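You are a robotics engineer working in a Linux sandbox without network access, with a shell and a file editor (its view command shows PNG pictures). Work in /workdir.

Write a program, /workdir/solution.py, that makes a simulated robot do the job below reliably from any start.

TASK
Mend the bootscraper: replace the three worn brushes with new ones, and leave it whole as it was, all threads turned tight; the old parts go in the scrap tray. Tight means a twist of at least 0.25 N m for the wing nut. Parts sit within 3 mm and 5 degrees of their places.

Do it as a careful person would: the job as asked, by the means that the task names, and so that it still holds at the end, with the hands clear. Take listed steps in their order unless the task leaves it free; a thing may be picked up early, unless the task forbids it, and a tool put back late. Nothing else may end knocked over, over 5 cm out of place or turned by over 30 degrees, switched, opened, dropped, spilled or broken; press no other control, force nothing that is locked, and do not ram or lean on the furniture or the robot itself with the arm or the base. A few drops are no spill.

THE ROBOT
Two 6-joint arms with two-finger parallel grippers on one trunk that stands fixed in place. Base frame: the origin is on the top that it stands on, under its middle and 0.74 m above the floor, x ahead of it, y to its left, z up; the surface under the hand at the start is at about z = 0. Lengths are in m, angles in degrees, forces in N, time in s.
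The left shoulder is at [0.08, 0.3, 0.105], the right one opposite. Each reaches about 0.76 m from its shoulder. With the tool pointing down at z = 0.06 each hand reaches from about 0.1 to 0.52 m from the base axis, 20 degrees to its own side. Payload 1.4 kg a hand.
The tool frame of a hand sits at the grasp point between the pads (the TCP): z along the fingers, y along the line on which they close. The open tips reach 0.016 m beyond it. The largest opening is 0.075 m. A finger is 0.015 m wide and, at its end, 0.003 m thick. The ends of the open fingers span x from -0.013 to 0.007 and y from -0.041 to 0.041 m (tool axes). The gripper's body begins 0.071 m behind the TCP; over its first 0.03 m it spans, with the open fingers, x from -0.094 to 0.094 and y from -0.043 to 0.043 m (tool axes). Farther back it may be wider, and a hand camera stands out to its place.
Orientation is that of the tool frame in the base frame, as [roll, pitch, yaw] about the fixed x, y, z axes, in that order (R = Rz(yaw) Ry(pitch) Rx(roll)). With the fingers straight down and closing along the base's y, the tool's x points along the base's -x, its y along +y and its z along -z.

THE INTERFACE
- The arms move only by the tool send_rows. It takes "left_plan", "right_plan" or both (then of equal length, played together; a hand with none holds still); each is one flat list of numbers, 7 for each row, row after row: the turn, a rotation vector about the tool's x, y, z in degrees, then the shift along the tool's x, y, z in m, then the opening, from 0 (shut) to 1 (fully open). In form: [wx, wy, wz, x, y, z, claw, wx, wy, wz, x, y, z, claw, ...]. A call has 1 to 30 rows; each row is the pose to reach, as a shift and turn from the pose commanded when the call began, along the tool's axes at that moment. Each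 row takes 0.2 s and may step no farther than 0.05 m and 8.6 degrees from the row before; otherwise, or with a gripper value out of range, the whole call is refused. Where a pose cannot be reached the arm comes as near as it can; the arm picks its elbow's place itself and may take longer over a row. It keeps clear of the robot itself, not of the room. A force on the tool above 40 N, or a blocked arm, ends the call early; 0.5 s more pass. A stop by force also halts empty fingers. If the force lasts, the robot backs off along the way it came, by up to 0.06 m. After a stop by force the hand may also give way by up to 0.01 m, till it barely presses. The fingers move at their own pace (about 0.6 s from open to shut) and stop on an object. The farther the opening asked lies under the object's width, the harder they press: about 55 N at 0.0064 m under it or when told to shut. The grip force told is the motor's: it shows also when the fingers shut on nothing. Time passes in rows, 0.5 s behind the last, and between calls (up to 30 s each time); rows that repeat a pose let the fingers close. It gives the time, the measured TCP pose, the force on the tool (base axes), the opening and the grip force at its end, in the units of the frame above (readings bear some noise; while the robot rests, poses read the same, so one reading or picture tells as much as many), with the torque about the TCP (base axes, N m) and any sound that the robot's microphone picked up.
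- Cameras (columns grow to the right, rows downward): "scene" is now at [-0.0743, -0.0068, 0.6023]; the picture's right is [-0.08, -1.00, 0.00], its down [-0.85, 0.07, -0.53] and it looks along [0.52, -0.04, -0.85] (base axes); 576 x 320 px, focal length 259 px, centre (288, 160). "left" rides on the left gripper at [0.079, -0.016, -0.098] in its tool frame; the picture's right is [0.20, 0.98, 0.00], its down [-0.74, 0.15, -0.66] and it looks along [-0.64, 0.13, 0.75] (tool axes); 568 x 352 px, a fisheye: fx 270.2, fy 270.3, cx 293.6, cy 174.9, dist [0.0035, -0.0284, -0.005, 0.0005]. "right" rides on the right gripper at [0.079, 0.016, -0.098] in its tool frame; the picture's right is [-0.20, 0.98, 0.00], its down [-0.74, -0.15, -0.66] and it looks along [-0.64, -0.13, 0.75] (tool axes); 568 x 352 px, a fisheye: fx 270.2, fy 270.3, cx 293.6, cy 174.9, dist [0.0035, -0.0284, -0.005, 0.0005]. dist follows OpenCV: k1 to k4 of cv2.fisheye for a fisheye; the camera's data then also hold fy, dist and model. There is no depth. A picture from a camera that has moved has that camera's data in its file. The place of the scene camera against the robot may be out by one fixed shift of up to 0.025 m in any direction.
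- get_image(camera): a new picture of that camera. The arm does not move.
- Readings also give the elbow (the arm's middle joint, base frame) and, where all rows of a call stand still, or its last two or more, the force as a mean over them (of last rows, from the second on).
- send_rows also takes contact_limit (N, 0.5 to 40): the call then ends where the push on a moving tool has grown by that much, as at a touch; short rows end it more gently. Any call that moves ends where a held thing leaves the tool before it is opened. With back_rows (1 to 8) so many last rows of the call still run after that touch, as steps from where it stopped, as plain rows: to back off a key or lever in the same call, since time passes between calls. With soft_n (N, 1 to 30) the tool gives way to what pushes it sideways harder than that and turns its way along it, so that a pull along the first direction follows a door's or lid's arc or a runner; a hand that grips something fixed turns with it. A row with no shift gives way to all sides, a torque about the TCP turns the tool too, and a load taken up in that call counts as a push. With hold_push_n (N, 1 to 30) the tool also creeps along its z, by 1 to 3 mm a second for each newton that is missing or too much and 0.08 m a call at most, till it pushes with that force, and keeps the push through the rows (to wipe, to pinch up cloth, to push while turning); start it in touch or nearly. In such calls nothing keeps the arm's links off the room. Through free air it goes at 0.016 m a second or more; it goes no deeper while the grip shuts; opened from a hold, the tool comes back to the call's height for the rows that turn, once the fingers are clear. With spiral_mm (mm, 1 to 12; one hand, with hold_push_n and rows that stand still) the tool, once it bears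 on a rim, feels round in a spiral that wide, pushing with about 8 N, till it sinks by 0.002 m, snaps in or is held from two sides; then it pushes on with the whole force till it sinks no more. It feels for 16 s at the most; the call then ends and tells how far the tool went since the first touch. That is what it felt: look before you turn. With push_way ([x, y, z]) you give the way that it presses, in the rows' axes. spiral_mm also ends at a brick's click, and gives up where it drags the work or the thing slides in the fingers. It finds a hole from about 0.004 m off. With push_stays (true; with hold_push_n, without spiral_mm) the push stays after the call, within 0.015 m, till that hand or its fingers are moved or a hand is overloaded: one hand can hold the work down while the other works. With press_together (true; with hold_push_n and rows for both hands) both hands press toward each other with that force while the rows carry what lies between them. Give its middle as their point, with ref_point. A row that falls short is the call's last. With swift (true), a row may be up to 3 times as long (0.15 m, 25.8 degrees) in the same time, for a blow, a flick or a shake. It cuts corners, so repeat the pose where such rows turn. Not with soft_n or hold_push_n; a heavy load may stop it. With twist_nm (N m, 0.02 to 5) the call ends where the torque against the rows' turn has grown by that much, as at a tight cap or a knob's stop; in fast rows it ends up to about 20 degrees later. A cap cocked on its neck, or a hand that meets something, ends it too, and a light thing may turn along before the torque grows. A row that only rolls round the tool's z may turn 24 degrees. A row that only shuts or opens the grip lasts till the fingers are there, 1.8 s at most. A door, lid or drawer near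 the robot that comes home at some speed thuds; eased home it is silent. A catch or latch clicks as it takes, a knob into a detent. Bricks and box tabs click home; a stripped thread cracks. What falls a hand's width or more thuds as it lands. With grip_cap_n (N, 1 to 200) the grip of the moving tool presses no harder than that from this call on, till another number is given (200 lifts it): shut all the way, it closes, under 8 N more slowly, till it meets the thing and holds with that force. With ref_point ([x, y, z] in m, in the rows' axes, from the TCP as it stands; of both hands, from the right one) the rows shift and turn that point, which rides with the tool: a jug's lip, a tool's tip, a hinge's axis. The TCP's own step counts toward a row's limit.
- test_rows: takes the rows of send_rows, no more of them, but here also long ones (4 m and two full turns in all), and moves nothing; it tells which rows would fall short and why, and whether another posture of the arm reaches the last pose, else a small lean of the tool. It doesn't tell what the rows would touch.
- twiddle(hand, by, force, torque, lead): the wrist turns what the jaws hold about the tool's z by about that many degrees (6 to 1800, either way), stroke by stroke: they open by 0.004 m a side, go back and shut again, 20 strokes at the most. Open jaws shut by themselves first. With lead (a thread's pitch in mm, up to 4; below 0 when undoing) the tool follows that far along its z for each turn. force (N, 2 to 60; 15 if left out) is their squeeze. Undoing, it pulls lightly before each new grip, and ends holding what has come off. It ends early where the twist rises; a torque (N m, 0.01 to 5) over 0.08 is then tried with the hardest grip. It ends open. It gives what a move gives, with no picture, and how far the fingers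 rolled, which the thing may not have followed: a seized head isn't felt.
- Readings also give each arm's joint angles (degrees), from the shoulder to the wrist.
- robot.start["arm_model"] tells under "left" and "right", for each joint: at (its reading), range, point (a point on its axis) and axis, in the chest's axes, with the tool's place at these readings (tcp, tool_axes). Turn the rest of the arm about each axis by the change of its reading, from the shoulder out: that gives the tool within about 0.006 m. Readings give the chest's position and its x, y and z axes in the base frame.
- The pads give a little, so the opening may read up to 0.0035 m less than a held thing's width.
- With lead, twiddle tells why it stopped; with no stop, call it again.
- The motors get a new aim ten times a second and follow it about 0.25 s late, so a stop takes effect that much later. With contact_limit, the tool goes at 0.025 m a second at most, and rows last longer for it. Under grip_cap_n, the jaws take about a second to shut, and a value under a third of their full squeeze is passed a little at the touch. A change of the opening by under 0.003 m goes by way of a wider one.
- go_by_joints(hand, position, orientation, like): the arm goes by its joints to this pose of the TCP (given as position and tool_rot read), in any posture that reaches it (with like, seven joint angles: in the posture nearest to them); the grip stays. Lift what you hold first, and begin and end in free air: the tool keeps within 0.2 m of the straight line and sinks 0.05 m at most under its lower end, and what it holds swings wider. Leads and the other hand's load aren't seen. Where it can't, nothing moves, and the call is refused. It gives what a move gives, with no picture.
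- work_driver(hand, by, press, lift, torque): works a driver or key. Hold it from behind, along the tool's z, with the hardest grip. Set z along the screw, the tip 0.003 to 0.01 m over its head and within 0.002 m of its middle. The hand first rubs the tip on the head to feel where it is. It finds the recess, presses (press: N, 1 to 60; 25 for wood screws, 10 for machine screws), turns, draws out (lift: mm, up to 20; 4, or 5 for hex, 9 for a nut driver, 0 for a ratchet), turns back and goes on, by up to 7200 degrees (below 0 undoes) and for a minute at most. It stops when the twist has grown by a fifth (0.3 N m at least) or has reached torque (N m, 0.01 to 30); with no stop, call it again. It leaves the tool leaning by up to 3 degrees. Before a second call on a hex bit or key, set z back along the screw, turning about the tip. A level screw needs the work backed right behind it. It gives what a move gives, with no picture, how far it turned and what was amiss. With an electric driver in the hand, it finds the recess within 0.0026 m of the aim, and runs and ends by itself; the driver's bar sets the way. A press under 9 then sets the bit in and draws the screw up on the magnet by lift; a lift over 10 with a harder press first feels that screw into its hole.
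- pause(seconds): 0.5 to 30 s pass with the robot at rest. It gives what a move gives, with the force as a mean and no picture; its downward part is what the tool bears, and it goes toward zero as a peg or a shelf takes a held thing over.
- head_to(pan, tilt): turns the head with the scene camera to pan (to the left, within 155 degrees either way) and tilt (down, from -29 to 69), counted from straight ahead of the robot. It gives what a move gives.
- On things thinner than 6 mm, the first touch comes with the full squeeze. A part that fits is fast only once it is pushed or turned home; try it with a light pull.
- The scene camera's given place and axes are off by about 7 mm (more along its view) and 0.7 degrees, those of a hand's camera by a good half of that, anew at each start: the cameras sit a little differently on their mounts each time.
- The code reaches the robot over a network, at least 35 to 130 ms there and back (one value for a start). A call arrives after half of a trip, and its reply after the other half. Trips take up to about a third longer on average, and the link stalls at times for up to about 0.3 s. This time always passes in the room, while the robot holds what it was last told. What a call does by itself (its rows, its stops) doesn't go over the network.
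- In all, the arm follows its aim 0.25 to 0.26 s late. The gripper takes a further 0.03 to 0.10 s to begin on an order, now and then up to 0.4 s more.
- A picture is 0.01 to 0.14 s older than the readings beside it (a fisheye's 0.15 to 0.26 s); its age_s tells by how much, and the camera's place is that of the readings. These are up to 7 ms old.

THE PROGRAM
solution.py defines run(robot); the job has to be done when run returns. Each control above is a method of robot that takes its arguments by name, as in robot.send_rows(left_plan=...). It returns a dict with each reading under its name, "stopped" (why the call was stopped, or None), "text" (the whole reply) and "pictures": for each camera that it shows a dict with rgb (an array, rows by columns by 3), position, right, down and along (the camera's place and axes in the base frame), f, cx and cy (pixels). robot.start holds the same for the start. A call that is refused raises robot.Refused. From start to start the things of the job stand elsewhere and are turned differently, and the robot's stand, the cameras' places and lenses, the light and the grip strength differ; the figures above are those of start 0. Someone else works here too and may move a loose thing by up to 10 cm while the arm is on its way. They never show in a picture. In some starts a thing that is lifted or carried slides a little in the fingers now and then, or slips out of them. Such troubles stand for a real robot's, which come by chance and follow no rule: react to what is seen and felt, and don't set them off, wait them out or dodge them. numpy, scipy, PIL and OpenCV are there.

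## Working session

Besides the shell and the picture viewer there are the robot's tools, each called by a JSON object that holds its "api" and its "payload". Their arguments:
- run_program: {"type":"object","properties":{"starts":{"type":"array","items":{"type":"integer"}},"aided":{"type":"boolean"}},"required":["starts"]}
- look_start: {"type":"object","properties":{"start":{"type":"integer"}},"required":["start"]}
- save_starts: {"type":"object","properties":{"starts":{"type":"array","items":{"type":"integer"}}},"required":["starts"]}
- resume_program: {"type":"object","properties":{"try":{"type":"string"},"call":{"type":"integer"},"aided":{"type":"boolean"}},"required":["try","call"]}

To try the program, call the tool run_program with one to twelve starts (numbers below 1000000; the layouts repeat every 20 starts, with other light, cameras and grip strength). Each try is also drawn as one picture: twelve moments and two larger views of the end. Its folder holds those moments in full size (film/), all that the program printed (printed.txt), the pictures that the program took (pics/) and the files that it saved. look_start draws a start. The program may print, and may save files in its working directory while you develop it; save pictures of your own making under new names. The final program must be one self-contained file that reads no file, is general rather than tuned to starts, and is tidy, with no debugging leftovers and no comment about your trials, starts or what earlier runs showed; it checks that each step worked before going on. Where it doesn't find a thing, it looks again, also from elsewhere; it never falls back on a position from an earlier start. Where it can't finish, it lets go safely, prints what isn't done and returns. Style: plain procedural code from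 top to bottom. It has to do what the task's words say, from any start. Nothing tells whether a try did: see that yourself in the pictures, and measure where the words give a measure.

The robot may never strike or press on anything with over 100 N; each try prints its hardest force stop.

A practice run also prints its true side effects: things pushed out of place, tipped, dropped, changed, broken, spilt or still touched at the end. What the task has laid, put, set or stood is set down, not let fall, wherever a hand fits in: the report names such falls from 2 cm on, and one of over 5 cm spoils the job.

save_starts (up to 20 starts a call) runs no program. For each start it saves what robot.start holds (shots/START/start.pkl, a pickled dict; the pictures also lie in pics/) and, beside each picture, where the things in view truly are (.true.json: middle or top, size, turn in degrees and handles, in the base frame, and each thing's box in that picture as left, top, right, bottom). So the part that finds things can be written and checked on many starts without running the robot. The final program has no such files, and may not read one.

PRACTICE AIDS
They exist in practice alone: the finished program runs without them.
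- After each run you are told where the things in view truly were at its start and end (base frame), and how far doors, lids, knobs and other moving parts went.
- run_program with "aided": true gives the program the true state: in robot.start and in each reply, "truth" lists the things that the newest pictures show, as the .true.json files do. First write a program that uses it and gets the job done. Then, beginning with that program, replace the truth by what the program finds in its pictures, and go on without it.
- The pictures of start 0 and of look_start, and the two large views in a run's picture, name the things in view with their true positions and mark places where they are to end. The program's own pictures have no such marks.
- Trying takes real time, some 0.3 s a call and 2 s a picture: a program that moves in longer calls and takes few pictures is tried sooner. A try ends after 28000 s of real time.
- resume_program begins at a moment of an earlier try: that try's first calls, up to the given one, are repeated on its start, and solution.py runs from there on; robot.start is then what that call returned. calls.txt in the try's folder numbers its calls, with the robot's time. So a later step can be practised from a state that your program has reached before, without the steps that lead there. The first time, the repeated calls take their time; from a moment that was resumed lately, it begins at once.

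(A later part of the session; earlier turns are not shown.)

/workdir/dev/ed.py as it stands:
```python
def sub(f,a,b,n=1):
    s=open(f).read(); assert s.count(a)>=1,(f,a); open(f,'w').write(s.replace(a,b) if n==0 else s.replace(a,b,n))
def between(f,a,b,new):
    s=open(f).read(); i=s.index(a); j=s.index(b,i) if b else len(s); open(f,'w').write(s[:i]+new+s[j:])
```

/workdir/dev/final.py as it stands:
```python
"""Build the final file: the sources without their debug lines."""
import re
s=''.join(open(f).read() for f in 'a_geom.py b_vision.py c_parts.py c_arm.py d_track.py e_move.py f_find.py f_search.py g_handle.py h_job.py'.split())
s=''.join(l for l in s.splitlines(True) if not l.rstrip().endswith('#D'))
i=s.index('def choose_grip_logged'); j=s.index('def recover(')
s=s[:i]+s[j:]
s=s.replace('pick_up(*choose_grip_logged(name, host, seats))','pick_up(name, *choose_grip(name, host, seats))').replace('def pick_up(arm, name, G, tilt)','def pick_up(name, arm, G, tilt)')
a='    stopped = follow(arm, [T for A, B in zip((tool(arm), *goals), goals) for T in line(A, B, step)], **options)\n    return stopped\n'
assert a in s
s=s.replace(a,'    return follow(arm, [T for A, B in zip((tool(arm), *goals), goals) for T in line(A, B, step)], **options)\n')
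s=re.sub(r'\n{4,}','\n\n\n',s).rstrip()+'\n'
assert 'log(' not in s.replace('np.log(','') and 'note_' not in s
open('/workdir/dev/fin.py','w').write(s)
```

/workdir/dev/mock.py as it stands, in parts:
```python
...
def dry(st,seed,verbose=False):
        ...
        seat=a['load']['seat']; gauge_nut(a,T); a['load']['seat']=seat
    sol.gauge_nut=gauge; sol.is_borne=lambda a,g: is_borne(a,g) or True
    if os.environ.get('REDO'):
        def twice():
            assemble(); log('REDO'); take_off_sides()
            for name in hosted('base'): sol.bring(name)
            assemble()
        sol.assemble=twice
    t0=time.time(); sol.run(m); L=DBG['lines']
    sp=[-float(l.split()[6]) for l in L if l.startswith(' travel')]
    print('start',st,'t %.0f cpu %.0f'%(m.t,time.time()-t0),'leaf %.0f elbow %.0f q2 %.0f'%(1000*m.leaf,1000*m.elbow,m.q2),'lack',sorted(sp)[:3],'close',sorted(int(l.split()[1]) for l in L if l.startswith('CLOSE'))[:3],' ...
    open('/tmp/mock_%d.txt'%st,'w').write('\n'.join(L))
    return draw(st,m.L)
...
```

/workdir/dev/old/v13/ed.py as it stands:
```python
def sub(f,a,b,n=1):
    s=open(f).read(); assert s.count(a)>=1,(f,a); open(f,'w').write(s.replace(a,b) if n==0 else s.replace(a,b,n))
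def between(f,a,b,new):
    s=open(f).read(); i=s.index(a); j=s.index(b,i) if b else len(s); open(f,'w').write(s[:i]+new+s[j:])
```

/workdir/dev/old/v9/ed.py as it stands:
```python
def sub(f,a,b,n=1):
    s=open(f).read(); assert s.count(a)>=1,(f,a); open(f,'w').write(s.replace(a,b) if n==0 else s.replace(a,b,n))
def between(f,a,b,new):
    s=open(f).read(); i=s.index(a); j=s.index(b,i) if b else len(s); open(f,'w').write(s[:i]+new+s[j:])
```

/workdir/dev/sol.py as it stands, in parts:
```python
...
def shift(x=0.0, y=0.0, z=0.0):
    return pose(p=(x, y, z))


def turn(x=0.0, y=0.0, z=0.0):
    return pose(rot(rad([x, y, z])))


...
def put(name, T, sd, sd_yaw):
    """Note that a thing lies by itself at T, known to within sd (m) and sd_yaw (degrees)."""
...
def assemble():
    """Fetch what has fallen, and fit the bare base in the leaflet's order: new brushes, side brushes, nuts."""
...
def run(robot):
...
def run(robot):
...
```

```bash
cd /workdir/dev; python3 - <<'E'
from ed import *
sub('mock.py',"    t0=time.time(); sol.run(m)","""    if os.environ.get('MIDDLE'):
        def blocked():
            put(os.environ['MIDDLE'],shift(.17,-.03)@turn(z=90),.001,1); assemble()
        sol.assemble=blocked
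    t0=time.time(); sol.run(m)""")
E
(MIDDLE="left wing nut" OMP_NUM_THREADS=1 python3 mock.py 2 15 > /tmp/a.txt 2>&1 & MIDDLE="right wing nut" OMP_NUM_THREADS=1 python3 mock.py 3 0 > /tmp/b.txt 2>&1; wait); cut -c1-450 /tmp/a.txt /tmp/b.txt
```

```text
Done: the new brushes are in, both wing nuts are tight, and the worn brushes are in the tray.
start 15 t 669 cpu 52 leaf 26 elbow 1 q2 41 lack [-0.0, -0.0, -0.0] close [5, 6, 6] | rs:r15 ls:l20 wb:r10 wb:r10 wb:r10 nb:l10 nb:l10 nb:l10 lw:r10 nb:l10 nb:r10 nb:r10 nb:l30 ls:l20 rs:r15 rw:r10 lw:r10 rw(6,-56) rs(14,-56) lw(18,-16) ls(32,36) nb(28,20)! nb(28,20)! nb(28,20)! lw(28,-60) nb(18,0)! []
Done: the new brushes are in, both wing nuts are tight, and the worn brushes are in the tray.
start 0 t 680 cpu 56 leaf 36 elbow 1 q2 41 lack [-0.0, -0.0, -0.0] close [] | rs:r15 ls:r15 wb:r10 wb:r10 wb:r10 nb:l10 nb:l10 nb:l10 rw:r10 nb:l10 nb:r10 nb:l10 nb:r10 nb:l20 ls:r15 rs:r15 rw:r10 lw:r15 rw(30,-60) rs(18,-54) lw(22,-20) ls(6,-56) nb(32,38)! nb(32,38)! nb(32,38)! rw(32,-58) nb(18,0) nb(18,0) []
```

```bash
cd /workdir/dev; python3 final.py; cp fin.py ../solution.py; cd ..; python3 -c "import solution"; awk 'length>120' solution.py | wc -l; grep -n "#D\|log(\|note_\|DBG\|truth\|open(\|pickle" solution.py; python3 -m pyflakes solution.py 2>/dev/null; wc -l solution.py; diff dev/old/v13/fin_run026.py solution.py | grep -c "^[<>]"; mkdir -p dev/old/v16; cp dev/{a_geom,b_vision,c_parts,c_arm,d_track,e_move,f_find,f_search,g_handle,h_job}.py dev/old/v16/; cp solution.py dev/old/v16/fin_run030.py; cd dev; (OMP_NUM_THREADS=1 nohup nice -n 19 sh -c 'for seed in 2 3 4; do python3 mock.py $seed 19 15 0 1 6 10 13 14 16 3 8 4 12 2 9 11 5 7 17 18; done' > /tmp/sweep1.txt 2>&1 &)
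```

```text
0
138:    logs = np.log(img + 6)
161:    maps[TUFTS] = np.log(maps[GREEN] * img[..., 1] + 20)
405:    logs = np.log(pic["img"] + 6)
2301 solution.py
146
```

{"api": "run_program", "payload": {"starts": [239,235,233,222,223,224,220,227,228,232,236,225], "aided": false}}

```text
start 239: the program ran to its end; ended at 1499 s after 1021 calls; force stops 1, the hardest at 40 N; side effects: none; picture: runs/030_start239/film.png
truly, at the start (base frame, m): green sole brush middle [0.183, 0.159, 0.019], turned 107.0 degrees; green sole brush middle [0.355, 0.212, 0.019], turned -68.0 degrees; green sole brush middle [0.532, 0.23, 0.019], turned -171.0 degrees; black side brush middle [0.335, -0.022, 0.054], turned 90.0 degrees; black side brush middle [0.335, -0.193, 0.054], turned -90.0 degrees; wing nut middle [0.335, -0.006, 0.097], turned -90.0 degrees; wing nut middle [0.335, -0.209, 0.097], turned -90.0 degrees; worn brush middle [0.273, -0.108, 0.027], turned -90.0 degrees; worn brush middle [0.335, -0.108, 0.027], turned -90.0 degrees; worn brush middle [0.397, -0.108, 0.027], turned -90.0 degrees; scrap top [0.345, -0.408, 0.004], turned -90.0 degrees; scrap tray middle [0.345, -0.408, 0.018], turned -90.0 degrees; bootscraper base middle [0.335, -0.108, 0.05], turned -90.0 degrees; leaflet middle [0.573, -0.125, 0.133], turned -88.0 degrees
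truly, at the end (base frame, m): green sole brush middle [0.397, -0.108, 0.027], turned -90.0 degrees; green sole brush middle [0.336, -0.107, 0.027], turned 90.0 degrees; green sole brush middle [0.273, -0.108, 0.027], turned 90.0 degrees; black side brush middle [0.335, -0.021, 0.054], turned 90.0 degrees; black side brush middle [0.335, -0.193, 0.054], turned -90.0 degrees; wing nut middle [0.335, -0.006, 0.097], turned -149.0 degrees; wing nut middle [0.335, -0.21, 0.097], turned -177.0 degrees; worn brush middle [0.35, -0.466, 0.023], turned -179.0 degrees; worn brush middle [0.349, -0.406, 0.023], turned -179.0 degrees; worn brush middle [0.35, -0.343, 0.023], turned -179.0 degrees; scrap top [0.348, -0.408, 0.004], turned -89.0 degrees; scrap tray middle [0.348, -0.408, 0.018], turned -89.0 degrees; bootscraper base middle [0.335, -0.108, 0.05], turned -90.0 degrees
Trying again: the right side brush was not at its place
Trying again: the fingers did not get down beside the right side brush
Trying again: the fingers did not get down beside the right side brush
Trying again: the fingers did not get down beside the right side brush
Trying again: the fingers did not get down beside the right side brush
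Trying again: the fingers did not get down beside the right side brush
Trying again: the right side brush slipped out of the fingers
Trying again: the fingers did not get down beside the right side brush
Done: the new brushes are in, both wing nuts are tight, and the worn brushes are in the tray.

start 235: the program ran to its end; ended at 1016 s after 652 calls; force stops 0; side effects: none; picture: runs/030_start235/film.png
truly, at the start (base frame, m): green sole brush middle [0.188, 0.234, 0.019], turned -75.0 degrees; green sole brush middle [0.358, 0.104, 0.019], turned 7.0 degrees; green sole brush middle [0.572, 0.198, 0.019], turned -43.0 degrees; black side brush middle [0.335, -0.022, 0.054], turned 90.0 degrees; black side brush middle [0.335, -0.193, 0.054], turned -90.0 degrees; wing nut middle [0.335, -0.006, 0.097], turned -90.0 degrees; wing nut middle [0.335, -0.209, 0.097], turned -90.0 degrees; worn brush middle [0.273, -0.108, 0.027], turned -90.0 degrees; worn brush middle [0.335, -0.108, 0.027], turned -90.0 degrees; worn brush middle [0.397, -0.108, 0.027], turned -90.0 degrees; scrap top [0.345, -0.408, 0.004], turned -90.0 degrees; scrap tray middle [0.345, -0.408, 0.018], turned -90.0 degrees; leaflet middle [0.576, -0.228, 0.133], turned -92.0 degrees; bootscraper base middle [0.335, -0.108, 0.05], turned -90.0 degrees
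truly, at the end (base frame, m): green sole brush middle [0.397, -0.107, 0.027], turned -90.0 degrees; green sole brush middle [0.335, -0.107, 0.027], turned 90.0 degrees; green sole brush middle [0.273, -0.108, 0.027], turned -90.0 degrees; black side brush middle [0.336, -0.022, 0.054], turned 90.0 degrees; black side brush middle [0.334, -0.193, 0.054], turned -90.0 degrees; wing nut middle [0.335, -0.006, 0.097], turned -152.0 degrees; wing nut middle [0.335, -0.21, 0.097], turned -177.0 degrees; worn brush middle [0.349, -0.468, 0.023], turned 180.0 degrees; worn brush middle [0.346, -0.406, 0.023], turned 180.0 degrees; worn brush middle [0.345, -0.344, 0.023], turned -180.0 degrees; scrap top [0.345, -0.409, 0.004], turned -90.0 degrees; scrap tray middle [0.345, -0.409, 0.018], turned -90.0 degrees; bootscraper base middle [0.335, -0.108, 0.05], turned -90.0 degrees; leaflet middle [0.576, -0.228, 0.133], turned -92.0 degrees
Done: the new brushes are in, both wing nuts are tight, and the worn brushes are in the tray.

start 233: the program ran to its end; ended at 1120 s after 735 calls; force stops 0; side effects: none; picture: runs/030_start233/film.png
truly, at the start (base frame, m): green sole brush middle [0.146, 0.113, 0.019], turned -61.0 degrees; green sole brush middle [0.42, 0.172, 0.019], turned 80.0 degrees; green sole brush middle [0.644, 0.198, 0.019], turned -62.0 degrees; black side brush middle [0.385, -0.022, 0.054], turned 90.0 degrees; black side brush middle [0.385, -0.193, 0.054], turned -90.0 degrees; wing nut middle [0.385, -0.006, 0.097], turned -90.0 degrees; wing nut middle [0.385, -0.209, 0.097], turned -90.0 degrees; worn brush middle [0.323, -0.108, 0.027], turned -90.0 degrees; worn brush middle [0.385, -0.108, 0.027], turned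 -90.0 degrees; worn brush middle [0.447, -0.108, 0.027], turned -90.0 degrees; scrap top [0.395, -0.408, 0.004], turned -90.0 degrees; scrap tray middle [0.395, -0.408, 0.018], turned -90.0 degrees; bootscraper base middle [0.385, -0.108, 0.05], turned -90.0 degrees; leaflet middle [0.64, -0.129, 0.133], turned -91.0 degrees
truly, at the end (base frame, m): green sole brush middle [0.447, -0.107, 0.027], turned -90.0 degrees; green sole brush middle [0.384, -0.107, 0.027], turned -90.0 degrees; green sole brush middle [0.323, -0.107, 0.027], turned -90.0 degrees; black side brush middle [0.384, -0.021, 0.054], turned 90.0 degrees; black side brush middle [0.385, -0.193, 0.054], turned -90.0 degrees; wing nut middle [0.385, -0.006, 0.097], turned -156.0 degrees; wing nut middle [0.385, -0.21, 0.097], turned 180.0 degrees; worn brush middle [0.395, -0.471, 0.023], turned 178.0 degrees; worn brush middle [0.396, -0.409, 0.023], turned 178.0 degrees; worn brush middle [0.409, -0.34, 0.023], turned -180.0 degrees; scrap top [0.396, -0.412, 0.004], turned -92.0 degrees; scrap tray middle [0.396, -0.412, 0.018], turned -92.0 degrees; bootscraper base middle [0.385, -0.108, 0.05], turned -90.0 degrees
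Trying again: the worn brush 3 has shifted in the fingers
Trying again: the new brush 2 has shifted in the fingers
Done: the new brushes are in, both wing nuts are tight, and the worn brushes are in the tray.

start 222: the program ran to its end; ended at 1063 s after 679 calls; force stops 0; side effects: none; picture: runs/030_start222/film.png
truly, at the start (base frame, m): green sole brush middle [0.251, 0.257, 0.019], turned -167.0 degrees; green sole brush middle [0.418, 0.327, 0.019], turned -93.0 degrees; green sole brush middle [0.485, 0.283, 0.019], turned -89.0 degrees; black side brush middle [0.385, 0.078, 0.054], turned 90.0 degrees; black side brush middle [0.385, -0.093, 0.054], turned -90.0 degrees; wing nut middle [0.385, 0.094, 0.097], turned -90.0 degrees; wing nut middle [0.385, -0.109, 0.097], turned -90.0 degrees; worn brush middle [0.323, -0.008, 0.027], turned -90.0 degrees; worn brush middle [0.385, -0.008, 0.027], turned -90.0 degrees; worn brush middle [0.447, -0.008, 0.027], turned -90.0 degrees; scrap top [0.395, -0.308, 0.004], turned -90.0 degrees; scrap tray middle [0.395, -0.308, 0.018], turned -90.0 degrees; bootscraper base middle [0.385, -0.008, 0.05], turned -90.0 degrees; leaflet middle [0.631, -0.003, 0.133], turned -93.0 degrees
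truly, at the end (base frame, m): green sole brush middle [0.447, -0.007, 0.027], turned 90.0 degrees; green sole brush middle [0.385, -0.008, 0.027], turned 90.0 degrees; green sole brush middle [0.323, -0.008, 0.027], turned -90.0 degrees; black side brush middle [0.384, 0.079, 0.054], turned 90.0 degrees; black side brush middle [0.385, -0.093, 0.054], turned -90.0 degrees; wing nut middle [0.385, 0.095, 0.097], turned -47.0 degrees; wing nut middle [0.385, -0.109, 0.097], turned -168.0 degrees; worn brush middle [0.393, -0.366, 0.023], turned -179.0 degrees; worn brush middle [0.393, -0.305, 0.023], turned 180.0 degrees; worn brush middle [0.395, -0.244, 0.023], turned -180.0 degrees; scrap top [0.395, -0.307, 0.004], turned -90.0 degrees; scrap tray middle [0.395, -0.307, 0.018], turned -90.0 degrees; table tennis ball middle [0.115, -0.788, 0.028], turned 90.0 degrees; drinks bottle middle [0.38, -0.798, 0.077], turned -90.0 degrees; kit caddy middle [0.28, -0.842, 0.023], turned -90.0 degrees; table tennis ball middle [0.115, -0.858, 0.028], turned 90.0 degrees
Trying again: the new brush 2 has been moved
Trying again: the new brush 2 was not at its place
Done: the new brushes are in, both wing nuts are tight, and the worn brushes are in the tray.

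start 223: the program ran to its end; ended at 1138 s after 750 calls; force stops 0; side effects: none; picture: runs/030_start223/film.png
truly, at the start (base frame, m): green sole brush middle [0.134, 0.447, 0.019], turned 106.0 degrees; green sole brush middle [0.359, 0.46, 0.019], turned -93.0 degrees; green sole brush middle [0.516, 0.563, 0.019], turned 129.0 degrees; black side brush middle [0.385, 0.278, 0.054], turned 90.0 degrees; black side brush middle [0.385, 0.107, 0.054], turned -90.0 degrees; wing nut middle [0.385, 0.294, 0.097], turned -90.0 degrees; wing nut middle [0.385, 0.091, 0.097], turned -90.0 degrees; worn brush middle [0.323, 0.192, 0.027], turned -90.0 degrees; worn brush middle [0.385, 0.192, 0.027], turned -90.0 degrees; worn brush middle [0.447, 0.192, 0.027], turned -90.0 degrees; scrap top [0.395, -0.108, 0.004], turned -90.0 degrees; bootscraper base middle [0.385, 0.192, 0.05], turned -90.0 degrees; scrap tray middle [0.395, -0.108, 0.018], turned -90.0 degrees; leaflet middle [0.639, 0.189, 0.133], turned -92.0 degrees; drinks bottle middle [0.38, -0.598, 0.077], turned -90.0 degrees; kit caddy middle [0.28, -0.642, 0.023], turned -90.0 degrees
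truly, at the end (base frame, m): green sole brush middle [0.447, 0.192, 0.027], turned -90.0 degrees; green sole brush middle [0.384, 0.192, 0.027], turned -90.0 degrees; green sole brush middle [0.322, 0.193, 0.027], turned 90.0 degrees; black side brush middle [0.384, 0.278, 0.054], turned 90.0 degrees; black side brush middle [0.385, 0.107, 0.054], turned -90.0 degrees; wing nut middle [0.385, 0.295, 0.097], turned -14.0 degrees; wing nut middle [0.385, 0.091, 0.097], turned -52.0 degrees; worn brush middle [0.4, -0.173, 0.023], turned 178.0 degrees; worn brush middle [0.405, -0.105, 0.023], turned -2.0 degrees; worn brush middle [0.42, -0.045, 0.023], turned -180.0 degrees; scrap top [0.406, -0.108, 0.004], turned -92.0 degrees; scrap tray middle [0.406, -0.108, 0.018], turned -92.0 degrees; table tennis ball middle [0.115, -0.588, 0.028], turned 90.0 degrees; bootscraper base middle [0.385, 0.193, 0.05], turned -90.0 degrees; drinks bottle middle [0.38, -0.598, 0.077], turned -90.0 degrees; kit caddy middle [0.28, -0.642, 0.023], turned -90.0 degrees
Trying again: the worn brush 3 has shifted in the fingers
Trying again: the new brush 2 has shifted in the fingers
Done: the new brushes are in, both wing nuts are tight, and the worn brushes are in the tray.

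start 224: the program ran to its end; ended at 1209 s after 819 calls; force stops 0; side effects: none; picture: runs/030_start224/film.png
truly, at the start (base frame, m): green sole brush middle [0.244, 0.413, 0.019], turned 123.0 degrees; green sole brush middle [0.405, 0.352, 0.019], turned -87.0 degrees; green sole brush middle [0.552, 0.445, 0.019], turned 90.0 degrees; black side brush middle [0.385, 0.178, 0.054], turned 90.0 degrees; black side brush middle [0.385, 0.007, 0.054], turned -90.0 degrees; wing nut middle [0.385, 0.194, 0.097], turned -90.0 degrees; wing nut middle [0.385, -0.009, 0.097], turned -90.0 degrees; worn brush middle [0.323, 0.092, 0.027], turned -90.0 degrees; worn brush middle [0.385, 0.092, 0.027], turned -90.0 degrees; worn brush middle [0.447, 0.092, 0.027], turned -90.0 degrees; scrap top [0.395, -0.208, 0.004], turned -90.0 degrees; scrap tray middle [0.395, -0.208, 0.018], turned -90.0 degrees; bootscraper base middle [0.385, 0.092, 0.05], turned -90.0 degrees; leaflet middle [0.628, 0.105, 0.133], turned -92.0 degrees; drinks bottle middle [0.38, -0.698, 0.077], turned -90.0 degrees
truly, at the end (base frame, m): green sole brush middle [0.447, 0.093, 0.027], turned 90.0 degrees; green sole brush middle [0.386, 0.092, 0.027], turned -90.0 degrees; green sole brush middle [0.323, 0.093, 0.027], turned 90.0 degrees; black side brush middle [0.385, 0.178, 0.054], turned 90.0 degrees; black side brush middle [0.385, 0.006, 0.054], turned -90.0 degrees; wing nut middle [0.385, 0.194, 0.097], turned -36.0 degrees; wing nut middle [0.385, -0.01, 0.097], turned -152.0 degrees; worn brush middle [0.392, -0.263, 0.023], turned -180.0 degrees; worn brush middle [0.392, -0.204, 0.023], turned -180.0 degrees; worn brush middle [0.393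, -0.142, 0.023], turned 180.0 degrees; scrap top [0.395, -0.206, 0.004], turned -90.0 degrees; scrap tray middle [0.395, -0.206, 0.018], turned -90.0 degrees; table tennis ball middle [0.115, -0.688, 0.028], turned 90.0 degrees; drinks bottle middle [0.38, -0.698, 0.077], turned -90.0 degrees; bootscraper base middle [0.385, 0.092, 0.05], turned -90.0 degrees; kit caddy middle [0.28, -0.742, 0.023], turned -90.0 degrees
Trying again: the new brush 1 did not go down into its place
Trying again: the new brush 1 did not go down into its place
Trying again: the new brush 2 slipped out of the fingers
Done: the new brushes are in, both wing nuts are tight, and the worn brushes are in the tray.

start 220: the program ran to its end; ended at 1067 s after 711 calls; force stops 0; side effects: none; picture: runs/030_start220/film.png
truly, at the start (base frame, m): green sole brush middle [0.144, 0.125, 0.019], turned -178.0 degrees; green sole brush middle [0.315, 0.211, 0.019], turned -88.0 degrees; green sole brush middle [0.505, 0.229, 0.019], turned 151.0 degrees; black side brush middle [0.385, -0.022, 0.054], turned 90.0 degrees; black side brush middle [0.385, -0.193, 0.054], turned -90.0 degrees; wing nut middle [0.385, -0.006, 0.097], turned -90.0 degrees; wing nut middle [0.385, -0.209, 0.097], turned -90.0 degrees; worn brush middle [0.323, -0.108, 0.027], turned -90.0 degrees; worn brush middle [0.385, -0.108, 0.027], turned -90.0 degrees; worn brush middle [0.447, -0.108, 0.027], turned -90.0 degrees; scrap top [0.395, -0.408, 0.004], turned -90.0 degrees; scrap tray middle [0.395, -0.408, 0.018], turned -90.0 degrees; bootscraper base middle [0.385, -0.108, 0.05], turned -90.0 degrees; leaflet middle [0.639, -0.107, 0.133], turned -90.0 degrees
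truly, at the end (base frame, m): green sole brush middle [0.447, -0.107, 0.027], turned 90.0 degrees; green sole brush middle [0.384, -0.107, 0.027], turned -90.0 degrees; green sole brush middle [0.323, -0.108, 0.027], turned 90.0 degrees; black side brush middle [0.385, -0.022, 0.054], turned 90.0 degrees; black side brush middle [0.385, -0.193, 0.054], turned -90.0 degrees; wing nut middle [0.385, -0.006, 0.097], turned -151.0 degrees; wing nut middle [0.385, -0.21, 0.097], turned -178.0 degrees; worn brush middle [0.396, -0.467, 0.023], turned -180.0 degrees; worn brush middle [0.396, -0.406, 0.023], turned -180.0 degrees; worn brush middle [0.397, -0.344, 0.023], turned -180.0 degrees; scrap top [0.395, -0.408, 0.004], turned -90.0 degrees; scrap tray middle [0.395, -0.408, 0.018], turned -90.0 degrees; bootscraper base middle [0.385, -0.108, 0.05], turned -90.0 degrees
Done: the new brushes are in, both wing nuts are tight, and the worn brushes are in the tray.

start 227: the program ran to its end; ended at 1009 s after 648 calls; force stops 0; side effects: none; picture: runs/030_start227/film.png
truly, at the start (base frame, m): green sole brush middle [0.239, 0.203, 0.019], turned 104.0 degrees; green sole brush middle [0.358, 0.253, 0.019], turned -91.0 degrees; green sole brush middle [0.466, 0.332, 0.019], turned 92.0 degrees; black side brush middle [0.335, 0.028, 0.054], turned 90.0 degrees; black side brush middle [0.335, -0.143, 0.054], turned -90.0 degrees; wing nut middle [0.335, 0.044, 0.097], turned -90.0 degrees; wing nut middle [0.335, -0.159, 0.097], turned -90.0 degrees; worn brush middle [0.273, -0.058, 0.027], turned -90.0 degrees; worn brush middle [0.335, -0.058, 0.027], turned -90.0 degrees; worn brush middle [0.397, -0.058, 0.027],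 turned -90.0 degrees; scrap top [0.345, -0.358, 0.004], turned -90.0 degrees; scrap tray middle [0.345, -0.358, 0.018], turned -90.0 degrees; bootscraper base middle [0.335, -0.058, 0.05], turned -90.0 degrees; leaflet middle [0.59, -0.045, 0.133], turned -92.0 degrees
truly, at the end (base frame, m): green sole brush middle [0.398, -0.057, 0.027], turned 90.0 degrees; green sole brush middle [0.335, -0.058, 0.027], turned -90.0 degrees; green sole brush middle [0.273, -0.058, 0.027], turned 90.0 degrees; black side brush middle [0.336, 0.029, 0.054], turned 90.0 degrees; black side brush middle [0.335, -0.144, 0.054], turned -90.0 degrees; wing nut middle [0.335, 0.044, 0.097], turned -57.0 degrees; wing nut middle [0.335, -0.16, 0.097], turned -174.0 degrees; worn brush middle [0.344, -0.418, 0.023], turned 180.0 degrees; worn brush middle [0.345, -0.356, 0.023], turned 180.0 degrees; worn brush middle [0.346, -0.295, 0.023], turned 180.0 degrees; scrap top [0.345, -0.357, 0.004], turned -90.0 degrees; scrap tray middle [0.345, -0.357, 0.018], turned -90.0 degrees; bootscraper base middle [0.335, -0.058, 0.05], turned -90.0 degrees; drinks bottle middle [0.33, -0.848, 0.077], turned -90.0 degrees; table tennis ball middle [0.065, -0.838, 0.028], turned 90.0 degrees
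Done: the new brushes are in, both wing nuts are tight, and the worn brushes are in the tray.

start 228: the program ran to its end; ended at 1218 s after 776 calls; force stops 0; side effects: none; picture: runs/030_start228/film.png
truly, at the start (base frame, m): green sole brush middle [0.164, 0.496, 0.019], turned 64.0 degrees; green sole brush middle [0.327, 0.456, 0.019], turned -101.0 degrees; green sole brush middle [0.452, 0.489, 0.019], turned -85.0 degrees; black side brush middle [0.385, 0.278, 0.054], turned 90.0 degrees; black side brush middle [0.385, 0.107, 0.054], turned -90.0 degrees; wing nut middle [0.385, 0.294, 0.097], turned -90.0 degrees; wing nut middle [0.385, 0.091, 0.097], turned -90.0 degrees; worn brush middle [0.323, 0.192, 0.027], turned -90.0 degrees; worn brush middle [0.385, 0.192, 0.027], turned -90.0 degrees; worn brush middle [0.447, 0.192, 0.027], turned -90.0 degrees; scrap top [0.395, -0.108, 0.004], turned -90.0 degrees; bootscraper base middle [0.385, 0.192, 0.05], turned -90.0 degrees; scrap tray middle [0.395, -0.108, 0.018], turned -90.0 degrees; leaflet middle [0.627, 0.269, 0.133], turned -91.0 degrees; drinks bottle middle [0.38, -0.598, 0.077], turned -90.0 degrees; kit caddy middle [0.28, -0.642, 0.023], turned -90.0 degrees
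truly, at the end (base frame, m): green sole brush middle [0.447, 0.193, 0.027], turned -90.0 degrees; green sole brush middle [0.385, 0.193, 0.027], turned 90.0 degrees; green sole brush middle [0.323, 0.192, 0.027], turned 90.0 degrees; black side brush middle [0.385, 0.278, 0.054], turned 90.0 degrees; black side brush middle [0.385, 0.107, 0.054], turned -90.0 degrees; wing nut middle [0.385, 0.295, 0.097], turned -17.0 degrees; wing nut middle [0.385, 0.091, 0.097], turned -50.0 degrees; worn brush middle [0.399, -0.171, 0.023], turned 178.0 degrees; worn brush middle [0.395, -0.108, 0.023], turned 0.0 degrees; worn brush middle [0.391, -0.046, 0.023], turned 1.0 degrees; scrap top [0.395, -0.109, 0.004], turned -90.0 degrees; scrap tray middle [0.395, -0.109, 0.018], turned -90.0 degrees; table tennis ball middle [0.115, -0.588, 0.028], turned 90.0 degrees; bootscraper base middle [0.385, 0.193, 0.05], turned -90.0 degrees; drinks bottle middle [0.38, -0.598, 0.077], turned -90.0 degrees; kit caddy middle [0.28, -0.642, 0.023], turned -90.0 degrees
Trying again: the right arm was held up on its way
Trying again: a brush has been moved near the spot for the left wing nut
Trying again: the worn brush 1 was not at its place
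Trying again: the worn brush 1 has been moved
Trying again: the worn brush 1 was not at its place
Trying again: the worn brush 1 was not at its place
Trying again: the fingers did not get down beside the worn brush 2
Done: the new brushes are in, both wing nuts are tight, and the worn brushes are in the tray.

start 232: the program ran to its end; ended at 1071 s after 710 calls; force stops 0; side effects: none; picture: runs/030_start232/film.png
truly, at the start (base frame, m): green sole brush middle [0.276, 0.435, 0.019], turned 142.0 degrees; green sole brush middle [0.405, 0.388, 0.019], turned -91.0 degrees; green sole brush middle [0.529, 0.359, 0.019], turned 59.0 degrees; black side brush middle [0.385, 0.178, 0.054], turned 90.0 degrees; black side brush middle [0.385, 0.007, 0.054], turned -90.0 degrees; wing nut middle [0.385, 0.194, 0.097], turned -90.0 degrees; wing nut middle [0.385, -0.009, 0.097], turned -90.0 degrees; worn brush middle [0.323, 0.092, 0.027], turned -90.0 degrees; worn brush middle [0.385, 0.092, 0.027], turned -90.0 degrees; worn brush middle [0.447, 0.092, 0.027], turned -90.0 degrees; scrap top [0.395, -0.208, 0.004], turned -90.0 degrees; scrap tray middle [0.395, -0.208, 0.018], turned -90.0 degrees; bootscraper base middle [0.385, 0.092, 0.05], turned -90.0 degrees; leaflet middle [0.641, 0.016, 0.133], turned -88.0 degrees; drinks bottle middle [0.38, -0.698, 0.077], turned -90.0 degrees
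truly, at the end (base frame, m): green sole brush middle [0.447, 0.093, 0.027], turned 90.0 degrees; green sole brush middle [0.385, 0.093, 0.027], turned 90.0 degrees; green sole brush middle [0.322, 0.093, 0.027], turned -90.0 degrees; black side brush middle [0.384, 0.179, 0.054], turned 90.0 degrees; black side brush middle [0.385, 0.007, 0.054], turned -90.0 degrees; wing nut middle [0.385, 0.195, 0.097], turned -42.0 degrees; wing nut middle [0.385, -0.009, 0.097], turned -155.0 degrees; worn brush middle [0.392, -0.27, 0.023], turned -180.0 degrees; worn brush middle [0.393, -0.207, 0.023], turned -180.0 degrees; worn brush middle [0.395, -0.146, 0.023], turned 180.0 degrees; scrap top [0.395, -0.207, 0.004], turned -90.0 degrees; scrap tray middle [0.395, -0.207, 0.018], turned -90.0 degrees; table tennis ball middle [0.115, -0.688, 0.028], turned 90.0 degrees; drinks bottle middle [0.38, -0.698, 0.077], turned -90.0 degrees; bootscraper base middle [0.385, 0.093, 0.05], turned -90.0 degrees; kit caddy middle [0.28, -0.742, 0.023], turned -90.0 degrees
Done: the new brushes are in, both wing nuts are tight, and the worn brushes are in the tray.

start 236: the program ran to its end; ended at 1323 s after 942 calls; force stops 0; side effects: none; picture: runs/030_start236/film.png
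truly, at the start (base frame, m): green sole brush middle [0.148, 0.157, 0.019], turned -179.0 degrees; green sole brush middle [0.3, 0.303, 0.019], turned -87.0 degrees; green sole brush middle [0.53, 0.236, 0.019], turned 52.0 degrees; black side brush middle [0.385, -0.022, 0.054], turned 90.0 degrees; black side brush middle [0.385, -0.193, 0.054], turned -90.0 degrees; wing nut middle [0.385, -0.006, 0.097], turned -90.0 degrees; wing nut middle [0.385, -0.209, 0.097], turned -90.0 degrees; worn brush middle [0.323, -0.108, 0.027], turned -90.0 degrees; worn brush middle [0.385, -0.108, 0.027], turned -90.0 degrees; worn brush middle [0.447, -0.108, 0.027], turned -90.0 degrees; scrap top [0.395, -0.408, 0.004], turned -90.0 degrees; scrap tray middle [0.395, -0.408, 0.018], turned -90.0 degrees; bootscraper base middle [0.385, -0.108, 0.05], turned -90.0 degrees; leaflet middle [0.634, -0.127, 0.133], turned -89.0 degrees
truly, at the end (base frame, m): green sole brush middle [0.448, -0.107, 0.027], turned 90.0 degrees; green sole brush middle [0.386, -0.107, 0.027], turned -90.0 degrees; green sole brush middle [0.324, -0.107, 0.027], turned -90.0 degrees; black side brush middle [0.385, -0.021, 0.054], turned 90.0 degrees; black side brush middle [0.194, 0.0, 0.032], turned 179.0 degrees; wing nut middle [0.32, -0.57, 0.011], turned 88.0 degrees; wing nut middle [0.1, -0.55, 0.011], turned 91.0 degrees; worn brush middle [0.423, -0.458, 0.023], turned 172.0 degrees; worn brush middle [0.428, -0.397, 0.023], turned 173.0 degrees; worn brush middle [0.437, -0.337, 0.023], turned 173.0 degrees; scrap top [0.43, -0.399, 0.004], turned -98.0 degrees; scrap tray middle [0.43, -0.399, 0.018], turned -98.0 degrees; bootscraper base middle [0.386, -0.107, 0.05], turned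 -90.0 degrees
Trying again: the new brush 2 has shifted in the fingers
Trying again: the right side brush slipped out of the fingers
Trying again: the fingers did not close on the right side brush
Trying again: the right side brush was not at its place
Trying again: the right wing nut was not at its place
Trying again: the right wing nut was not at its place
Trying again: no hand can take hold of the right wing nut
Stopped, because the right side brush could not be brought to its place. Not done: the right side brush is not on the base; the left wing nut is not tightened; the right wing nut is not tightened.

start 225: the program ran to its end; ended at 1003 s after 687 calls; force stops 0; side effects: none; picture: runs/030_start225/film.png
truly, at the start (base frame, m): green sole brush middle [0.157, 0.119, 0.019], turned -67.0 degrees; green sole brush middle [0.284, 0.233, 0.019], turned -85.0 degrees; green sole brush middle [0.467, 0.264, 0.019], turned -173.0 degrees; black side brush middle [0.335, 0.028, 0.054], turned 90.0 degrees; black side brush middle [0.335, -0.143, 0.054], turned -90.0 degrees; wing nut middle [0.335, 0.044, 0.097], turned -90.0 degrees; wing nut middle [0.335, -0.159, 0.097], turned -90.0 degrees; worn brush middle [0.273, -0.058, 0.027], turned -90.0 degrees; worn brush middle [0.335, -0.058, 0.027], turned -90.0 degrees; worn brush middle [0.397, -0.058, 0.027], turned -90.0 degrees; scrap top [0.345, -0.358, 0.004], turned -90.0 degrees; scrap tray middle [0.345, -0.358, 0.018], turned -90.0 degrees; bootscraper base middle [0.335, -0.058, 0.05], turned -90.0 degrees; leaflet middle [0.584, -0.049, 0.133], turned -93.0 degrees
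truly, at the end (base frame, m): green sole brush middle [0.397, -0.058, 0.027], turned -90.0 degrees; green sole brush middle [0.335, -0.058, 0.027], turned -90.0 degrees; green sole brush middle [0.273, -0.057, 0.027], turned 90.0 degrees; black side brush middle [0.334, 0.028, 0.054], turned 90.0 degrees; black side brush middle [0.334, -0.143, 0.054], turned -90.0 degrees; wing nut middle [0.335, 0.044, 0.097], turned -58.0 degrees; wing nut middle [0.335, -0.16, 0.097], turned -167.0 degrees; worn brush middle [0.344, -0.42, 0.023], turned -180.0 degrees; worn brush middle [0.345, -0.357, 0.023], turned -180.0 degrees; worn brush middle [0.346, -0.295, 0.023], turned 180.0 degrees; scrap top [0.345, -0.361, 0.004], turned -90.0 degrees; scrap tray middle [0.345, -0.361, 0.018], turned -90.0 degrees; bootscraper base middle [0.335, -0.058, 0.05], turned -90.0 degrees; drinks bottle middle [0.33, -0.848, 0.077], turned -90.0 degrees; table tennis ball middle [0.065, -0.838, 0.028], turned 90.0 degrees
Trying again: the left wing nut was not at its place
Trying again: the left wing nut was not at its place
Done: the new brushes are in, both wing nuts are tight, and the worn brushes are in the tray.
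```

```bash
cd /workdir; grep -c "^start" /tmp/sweep1.txt; grep -c "^Done" /tmp/sweep1.txt; grep -A1 "^Stopped\|Error" /tmp/sweep1.txt | cut -c1-500; grep "TROUBLE" /tmp/sweep1.txt | cut -c1-400; pkill -f mock.py; ls runs/030_start236 runs/030_start236/pics | head -20; ls runs/030_start236/pics | tail -5; sed -n 1,5p runs/030_start236/calls.txt | cut -c1-200; cat dev/f_search.py
```

```text
48
48
runs/030_start236:
calls.txt
film
film.png
pics
printed.txt
solution.py

runs/030_start236/pics:
000_left.json
000_left.png
000_right.json
000_right.png
000_scene.json
000_scene.png
002_scene.json
002_scene.png
004_scene.json
004_scene.png
011_left.json
986_right.png
989_right.json
989_right.png
996_right.json
996_right.png
1 1.2 s head_to
2 1.3 s get_image
3 3.0 s head_to
4 3.1 s get_image
5 4.7 s head_to


# ---------------------------------------------------------------- searching for a part that fell

LOOKALIKES = {WOOD: (WOOD, WORN, UNKNOWN), BROWN: (WOOD, WORN, UNKNOWN), GREEN: (GREEN,), DARK: (DARK, WORN, UNKNOWN),
              STEEL: (DARK, UNKNOWN)}


def corners_of(thing):
    return np.concatenate([corners for corners, _ in thing["solids"]])


def size_of(thing):
    """The middle of a part, half its height and half its length."""
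    low, high = corners_of(thing).min(0), corners_of(thing).max(0)
    return (low + high) / 2, (high - low)[2] / 2, high[0]


def skin(thing, count, random):
    """Points evenly spread over a part's surface, counted from its middle: points, normals, colours."""
    hulls, samples = [ConvexHull(corners) for corners, _ in thing["solids"]], []
    for hull, (corners, colour) in zip(hulls, thing["solids"]):
        faces = corners[hull.simplices]
        areas = np.cumsum(norm(np.cross(faces[:, 1] - faces[:, 0], faces[:, 2] - faces[:, 0]), axis=1) / 2)
        chosen = np.searchsorted(areas, np.arange(0, hull.area * 0.999, sum(h.area for h in hulls) / count))
        points = (random.dirichlet([1, 1, 1], len(chosen))[:, :, None] * faces[chosen]).sum(1)
        normals = hull.equations[chosen, :3]
        raised = np.c_[points + 1e-4 * normals, np.ones(len(points))]
        outside = np.all([(raised @ h.equations.T).max(1) > 0 for h in hulls], 0)
        bore = (colour == STEEL) & (norm(points[:, :2], axis=1) < 0.0042)
        samples.append(np.c_[points, normals, np.full(len(points), colour)][outside & ~bore])
    points, normals, colours = np.split(np.concatenate(samples).astype(np.float32), [3, 6], 1)
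    return points - size_of(thing)[0].astype(np.float32), normals, colours[:, 0].astype(int)


def evidence(pic, name, centre):
    """Add to a picture how far off the known things are, and where it shows the part's colours (1) or not (-1)."""
    height, width = pic["hidden"].shape
    uv = np.stack(np.meshgrid(np.arange(0.5, width, 2), np.arange(0.5, height, 2)), -1).reshape(-1, 2)
    scene = [(inv(eye(pic)) @ T, boxes) for T, boxes in [*obstacles(), (place("base"), LEAFLET)]]
    depth, expected = (v.reshape(height // 2, -1).repeat(2, 0).repeat(2, 1) for v in cast(scene, rays(pic, uv)))
    distance = norm(eye(pic)[:3, 3] - centre)
    gains = np.zeros((UNKNOWN, height, width), np.float32)
    for _, colour in S["things"][name]["solids"]:
        shown, alike = pic["maps"][colour], np.isin(expected, LOOKALIKES[colour]).astype(np.uint8)
        if colour == STEEL:
            shown = cv2.morphologyEx(shown, cv2.MORPH_TOPHAT, np.ones([int(0.022 * pic["f"] / distance)] * 2))
            shown *= 1 - cv2.dilate(pic["maps"][BLUE], np.ones((7, 7)))
        gains[colour] = (shown * (2 - cv2.dilate(alike, np.ones((5, 5)))) - 1) * ~pic["hidden"]
    gains[:, [0, -1]] = gains[:, :, [0, -1]] = 0
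    return dict(pic, camera=eye(pic), depth=depth, gains=gains, distance=distance)


def look_up(pic, X):
    """The rows and columns of points in the camera's frame, and whether nothing known hides them."""
    u, v = np.clip(pixels(pic, X.reshape(-1, 3)) + 0.5, 0, np.array(pic["depth"].shape[::-1]) - 1).astype(int).T
    v, u = v.reshape(X.shape[:-1]), u.reshape(X.shape[:-1])
    return v, u, pic["depth"][v, u] > norm(X, axis=-1) - 0.006


def hunches(pics, name, centre, radius):
    """Points on the table and the things where the pictures show most of a part's colours: values, points."""
    thing = S["things"][name]
    half, colours = size_of(thing)[1], [colour for _, colour in thing["solids"] if colour != DARK]
    x, y = np.meshgrid(centre[0] + ticks(radius, half / 6), centre[1] + ticks(radius, half / 6))
    points = np.stack([x, y, 0 * x], -1)
    ground = relief()[tuple(np.moveaxis(cells(points), -1, 0)[::-1])]
    points[..., 2] = ground + half
    shown, count = 0, 0.3
    for pic in pics:
        v, u, seen = look_up(pic, apply(inv(pic["camera"]), points))
        gain = pic["gains"][colours].max(0)[v, u] * seen
        shown, count = shown + gain.clip(0, 1), count + np.abs(gain)
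    values = cv2.GaussianBlur((shown / count) ** 2, (0, 0), 3)
    ok = (ground < 0.11) & (x > -0.04) & (x < 0.65)
    return values[ok], points[ok]


def rate(pics, ground, poses, points, normals, colours):
    """For each pose of a part, how much of it the pictures show, less what they deny and less if it does not rest.

    Steel shows where it mirrors the sky. A new brush must show some green, for the side brushes are of wood too."""
    shown = 0
    for pic in pics:
        T = (inv(pic["camera"]) @ poses).astype(np.float32)
        X, outward = spread(T, points), normals @ T[:, :3, :3].transpose(0, 2, 1)
        distance = norm(X, axis=2)
        facing = np.maximum(-(X * outward).sum(2) / distance, 0)
        up = pic["camera"][2, :3].astype(np.float32)
        shows = (colours != STEEL) | (X @ up / distance + 2 * facing * (outward @ up) > 0)
        v, u, seen = look_up(pic, X)
        shown += pic["gains"][colours, v, u] * seen * shows * facing * (pic["distance"] / distance) ** 2
    total, green = (4 * (shown * counted).mean(1) / len(pics) for counted in (1, colours == GREEN))
    total = np.minimum(total, 5 * green + 0.25) if GREEN in colours else total
    X = spread(poses, points)
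    x, y = np.moveaxis(cells(X), -1, 0)
    sunk, raised = -X[..., 2].min(1), poses[:, 2, 3] - ground[y, x].max(1) - points[:, 2].max()
    return total - 20 * np.maximum(sunk - 0.002, 0) - 15 * np.maximum(raised - 0.003, 0)


def locate(pics, name, centre, radius):
    """The best rating that a part gets from these pictures, any way up, and its pose then."""
    thing, random, ground = S["things"][name], np.random.default_rng(0), relief()
    (middle, half, length), pics = size_of(thing), [evidence(pic, name, centre) for pic in pics]
    values, points = hunches(pics, name, centre, radius)
    count, odds = 6000, values ** 3 + 1e-12
    angles = np.c_[random.uniform(0, 360, count), random.normal(0, 10, count), random.uniform(0, 360, count)]
    poses = np.tile(np.eye(4), (count, 1, 1))
    poses[:, :3, :3] = Rotation.from_euler("xyz", angles, degrees=True).as_matrix()
    poses[:, :3, 3] = points[random.choice(len(points), count, p=odds / odds.sum())]
    poses = poses[np.argsort(-rate(pics, ground, poses, *skin(thing, 150, random)))]
    rounds = [(60, 200, 1)] * 4 + [(30, 300, 0.5)] * 4 + [(10, 800, 0.25)] * 4 + [(3, 2500, 0.1)] * 5
    for kept, samples, scale in rounds:
        steps = random.normal(0, scale, (kept, 30, 6)) * np.r_[0.4 * length, half, half, 1, [half / length] * 2] / 2
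        steps *= random.random((kept, 30, 6)) < 0.5
        steps[:, :4] = np.outer([0, 1, 2, 3], [0, 0, 0, np.pi / 2, 0, 0])
        steps[:, 4:6] = [0, 0, 0, 0, np.pi, 0], [0, 0, 0, 0, 0, np.pi]
        tried = np.array([[T @ nudge(step) for step in row] for T, row in zip(poses, steps)])
        ratings = rate(pics, ground, tried.reshape(-1, 4, 4), *skin(thing, samples, random)).reshape(kept, -1)
        poses = tried[range(kept), ratings.argmax(1)][np.argsort(-ratings.max(1))]
    return ratings.max(), poses[0] @ shift(*-middle)


def true_roll(pics, name, T):
    """A side brush's pose, rolled from T till its outline matches best: its ways of lying cover much the same area."""
    middle, covariance, results = shift(*size_of(SIDE_BRUSH)[0]), np.diag(np.r_[[0.005] * 3, 0.05, 0.03, 0.04] ** 2), []
    for guess in (T @ middle @ turn(x=roll) @ inv(middle) for roll in range(-45, 46, 15)):
        matches = [fit(pic, inv(eye(pic)) @ guess, covariance, *features(pic, name)) for pic in pics]
        change = np.mean([unnudge(inv(guess) @ eye(pic) @ match[0]) for pic, match in zip(pics, matches)], 0)
        results.append((sum(match[2] for match in matches), guess @ nudge(change)))
    return max(results, key=lambda result: result[0])[1]


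def close_ups(centre, length):
    """Pictures from several sides of a part that lies at centre."""
    sky, points, pics = skyline(), hand_points(OPEN), []
    for arm in sorted(S["arms"].values(), key=lambda arm: reach(arm, shift(*centre))):
        for aside in (-50, 0, 50) if len(pics) < 2 else ():
            facing = shift(*centre) @ turn(z=bearing(arm, shift(*centre)) + aside)
            for lean in 5, 15, 25, 35, -10:
                T = facing @ turn(y=-lean) @ down(-0.3 * length, 0, 0.03 + length)
                T = shift(z=np.clip(lack_of_height(sky, [T], points)[0], 0, 0.1)) @ T
                if can_look(arm, T, sky, points) and within_reach(arm, [T]) and allowed(arm, [T]):
                    travel(arm, T, OPEN)
                    pics.append(photo(arm))
                    see(pics[-1], "base", 0.7)
                    break
    return pics


def inspect(name, centre):
    """Look closely at a place, and again if the part shows off to one side. Returns its rating and pose."""
    (middle, _, length), found = size_of(S["things"][name]), (0.0, None)
    for _ in range(2):
        pics = close_ups(centre, length)
        found = locate(pics, name, centre, 0.08 + length) if pics else found
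        if pics and S["things"][name]["kind"] == "side brush" and 25 < tilt_of(found[1]) < 155:
            found = found[0], true_roll(pics, name, found[1])
        log("  INSPECT", name, (1000 * centre).round(), len(pics), "rating %.2f" % found[0], *([(1000 * apply(found[1], middle)).round(), "yaw %.0f tilt %.0f" % (heading(found[1]), tilt_of(found[1]))] if pics else []))  #D
        if found[0] < 0.08 or norm(apply(found[1], middle) - centre) < 0.02 + length / 4:
            break
        centre = apply(found[1], middle)
    return found


def guesses(name):
    """Ever more places where a lost part may lie, beginning under the place where it last was."""
    middle, half, _ = size_of(S["things"][name])
    was = apply(place(name), middle)
    was[2] = min(relief()[tuple(cells(was)[::-1])], SIDE_TOP) + half
    tried = [was]
    yield was
    for pic in views(was[:2]):
        values, points = hunches([evidence(pic, name, was)], name, was, 0.45)
        values /= 1 + (norm(points - was, axis=1) / 0.3) ** 2
        for least in 0.06, 0.2:
            values *= np.min([norm((points - other)[:, :2], axis=1) for other in tried], 0) > 0.05
            log("  hunch %.2f" % values.max(), (1000 * points[values.argmax()]).round())  #D
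            if values.max() > least:
                tried.append(points[values.argmax()])
                yield tried[-1]


def seat_at(thing, T):
    """The seat on the base that a part found at T is in, or None."""
    middle = size_of(thing)[0]
    for seat in ways_round(thing, SEATS[thing["kind"]]):
        there = place("base") @ seat
        if (norm(apply(T, middle) - apply(there, middle)) < 0.01 and T[:3, 0] @ there[:3, 0] > 0.995
                and (tilt_of(T) < 25 or thing["kind"] == "worn brush")):
            return seat
    return None


def search(name):
    """Find a lost part, and note whether it is back in a seat, stands on the table or lies askew."""
    thing, rating, T = S["things"][name], 0.0, None
    for centre in guesses(name):
        rating, T = max((rating, T), inspect(name, centre), key=lambda found: found[0])
        if rating > min(0.15 + 0.05 * thing["misses"], 0.35) or rating > 0.15 and seat_at(thing, T) is not None:
            break
    if rating < 0.12:
        raise Missing("the %s is nowhere to be seen" % name)
    if thing["kind"] == "worn brush":
        middle = shift(*size_of(thing)[0])
        T = min((T @ middle @ turn(x=roll) @ inv(middle) for roll in (0, 90, 180, 270)), key=tilt_of)
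    if thing["kind"] == "nut" and abs(T[2, 0]) < 0.5 < abs(T[2, 1]):
        T = T @ turn(z=-np.degrees(np.arctan(T[2, 0] / T[2, 1])))
    middle, half, _ = size_of(thing)
    stands = abs(apply(T, middle)[2] - half) < 0.008 and tilt_of(T) < 25 and thing["misses"] < 3
    level = shift(*apply(T, middle)[:2]) @ turn(z=heading(T)) @ shift(*-middle[:2])
    put(name, level if stands else T, 0.002, 2)
    thing.update(lost=False, askew=not stands)
    if seat_at(thing, T) is not None:
        thing.update(host="base", seat=seat_at(thing, T), askew=False)
    log("  FOUND", name, "rating %.2f" % rating, "host", thing["host"], "askew", thing["askew"], "tilt %.0f" % tilt_of(T))  #D
    note_truth(name)  #D
```

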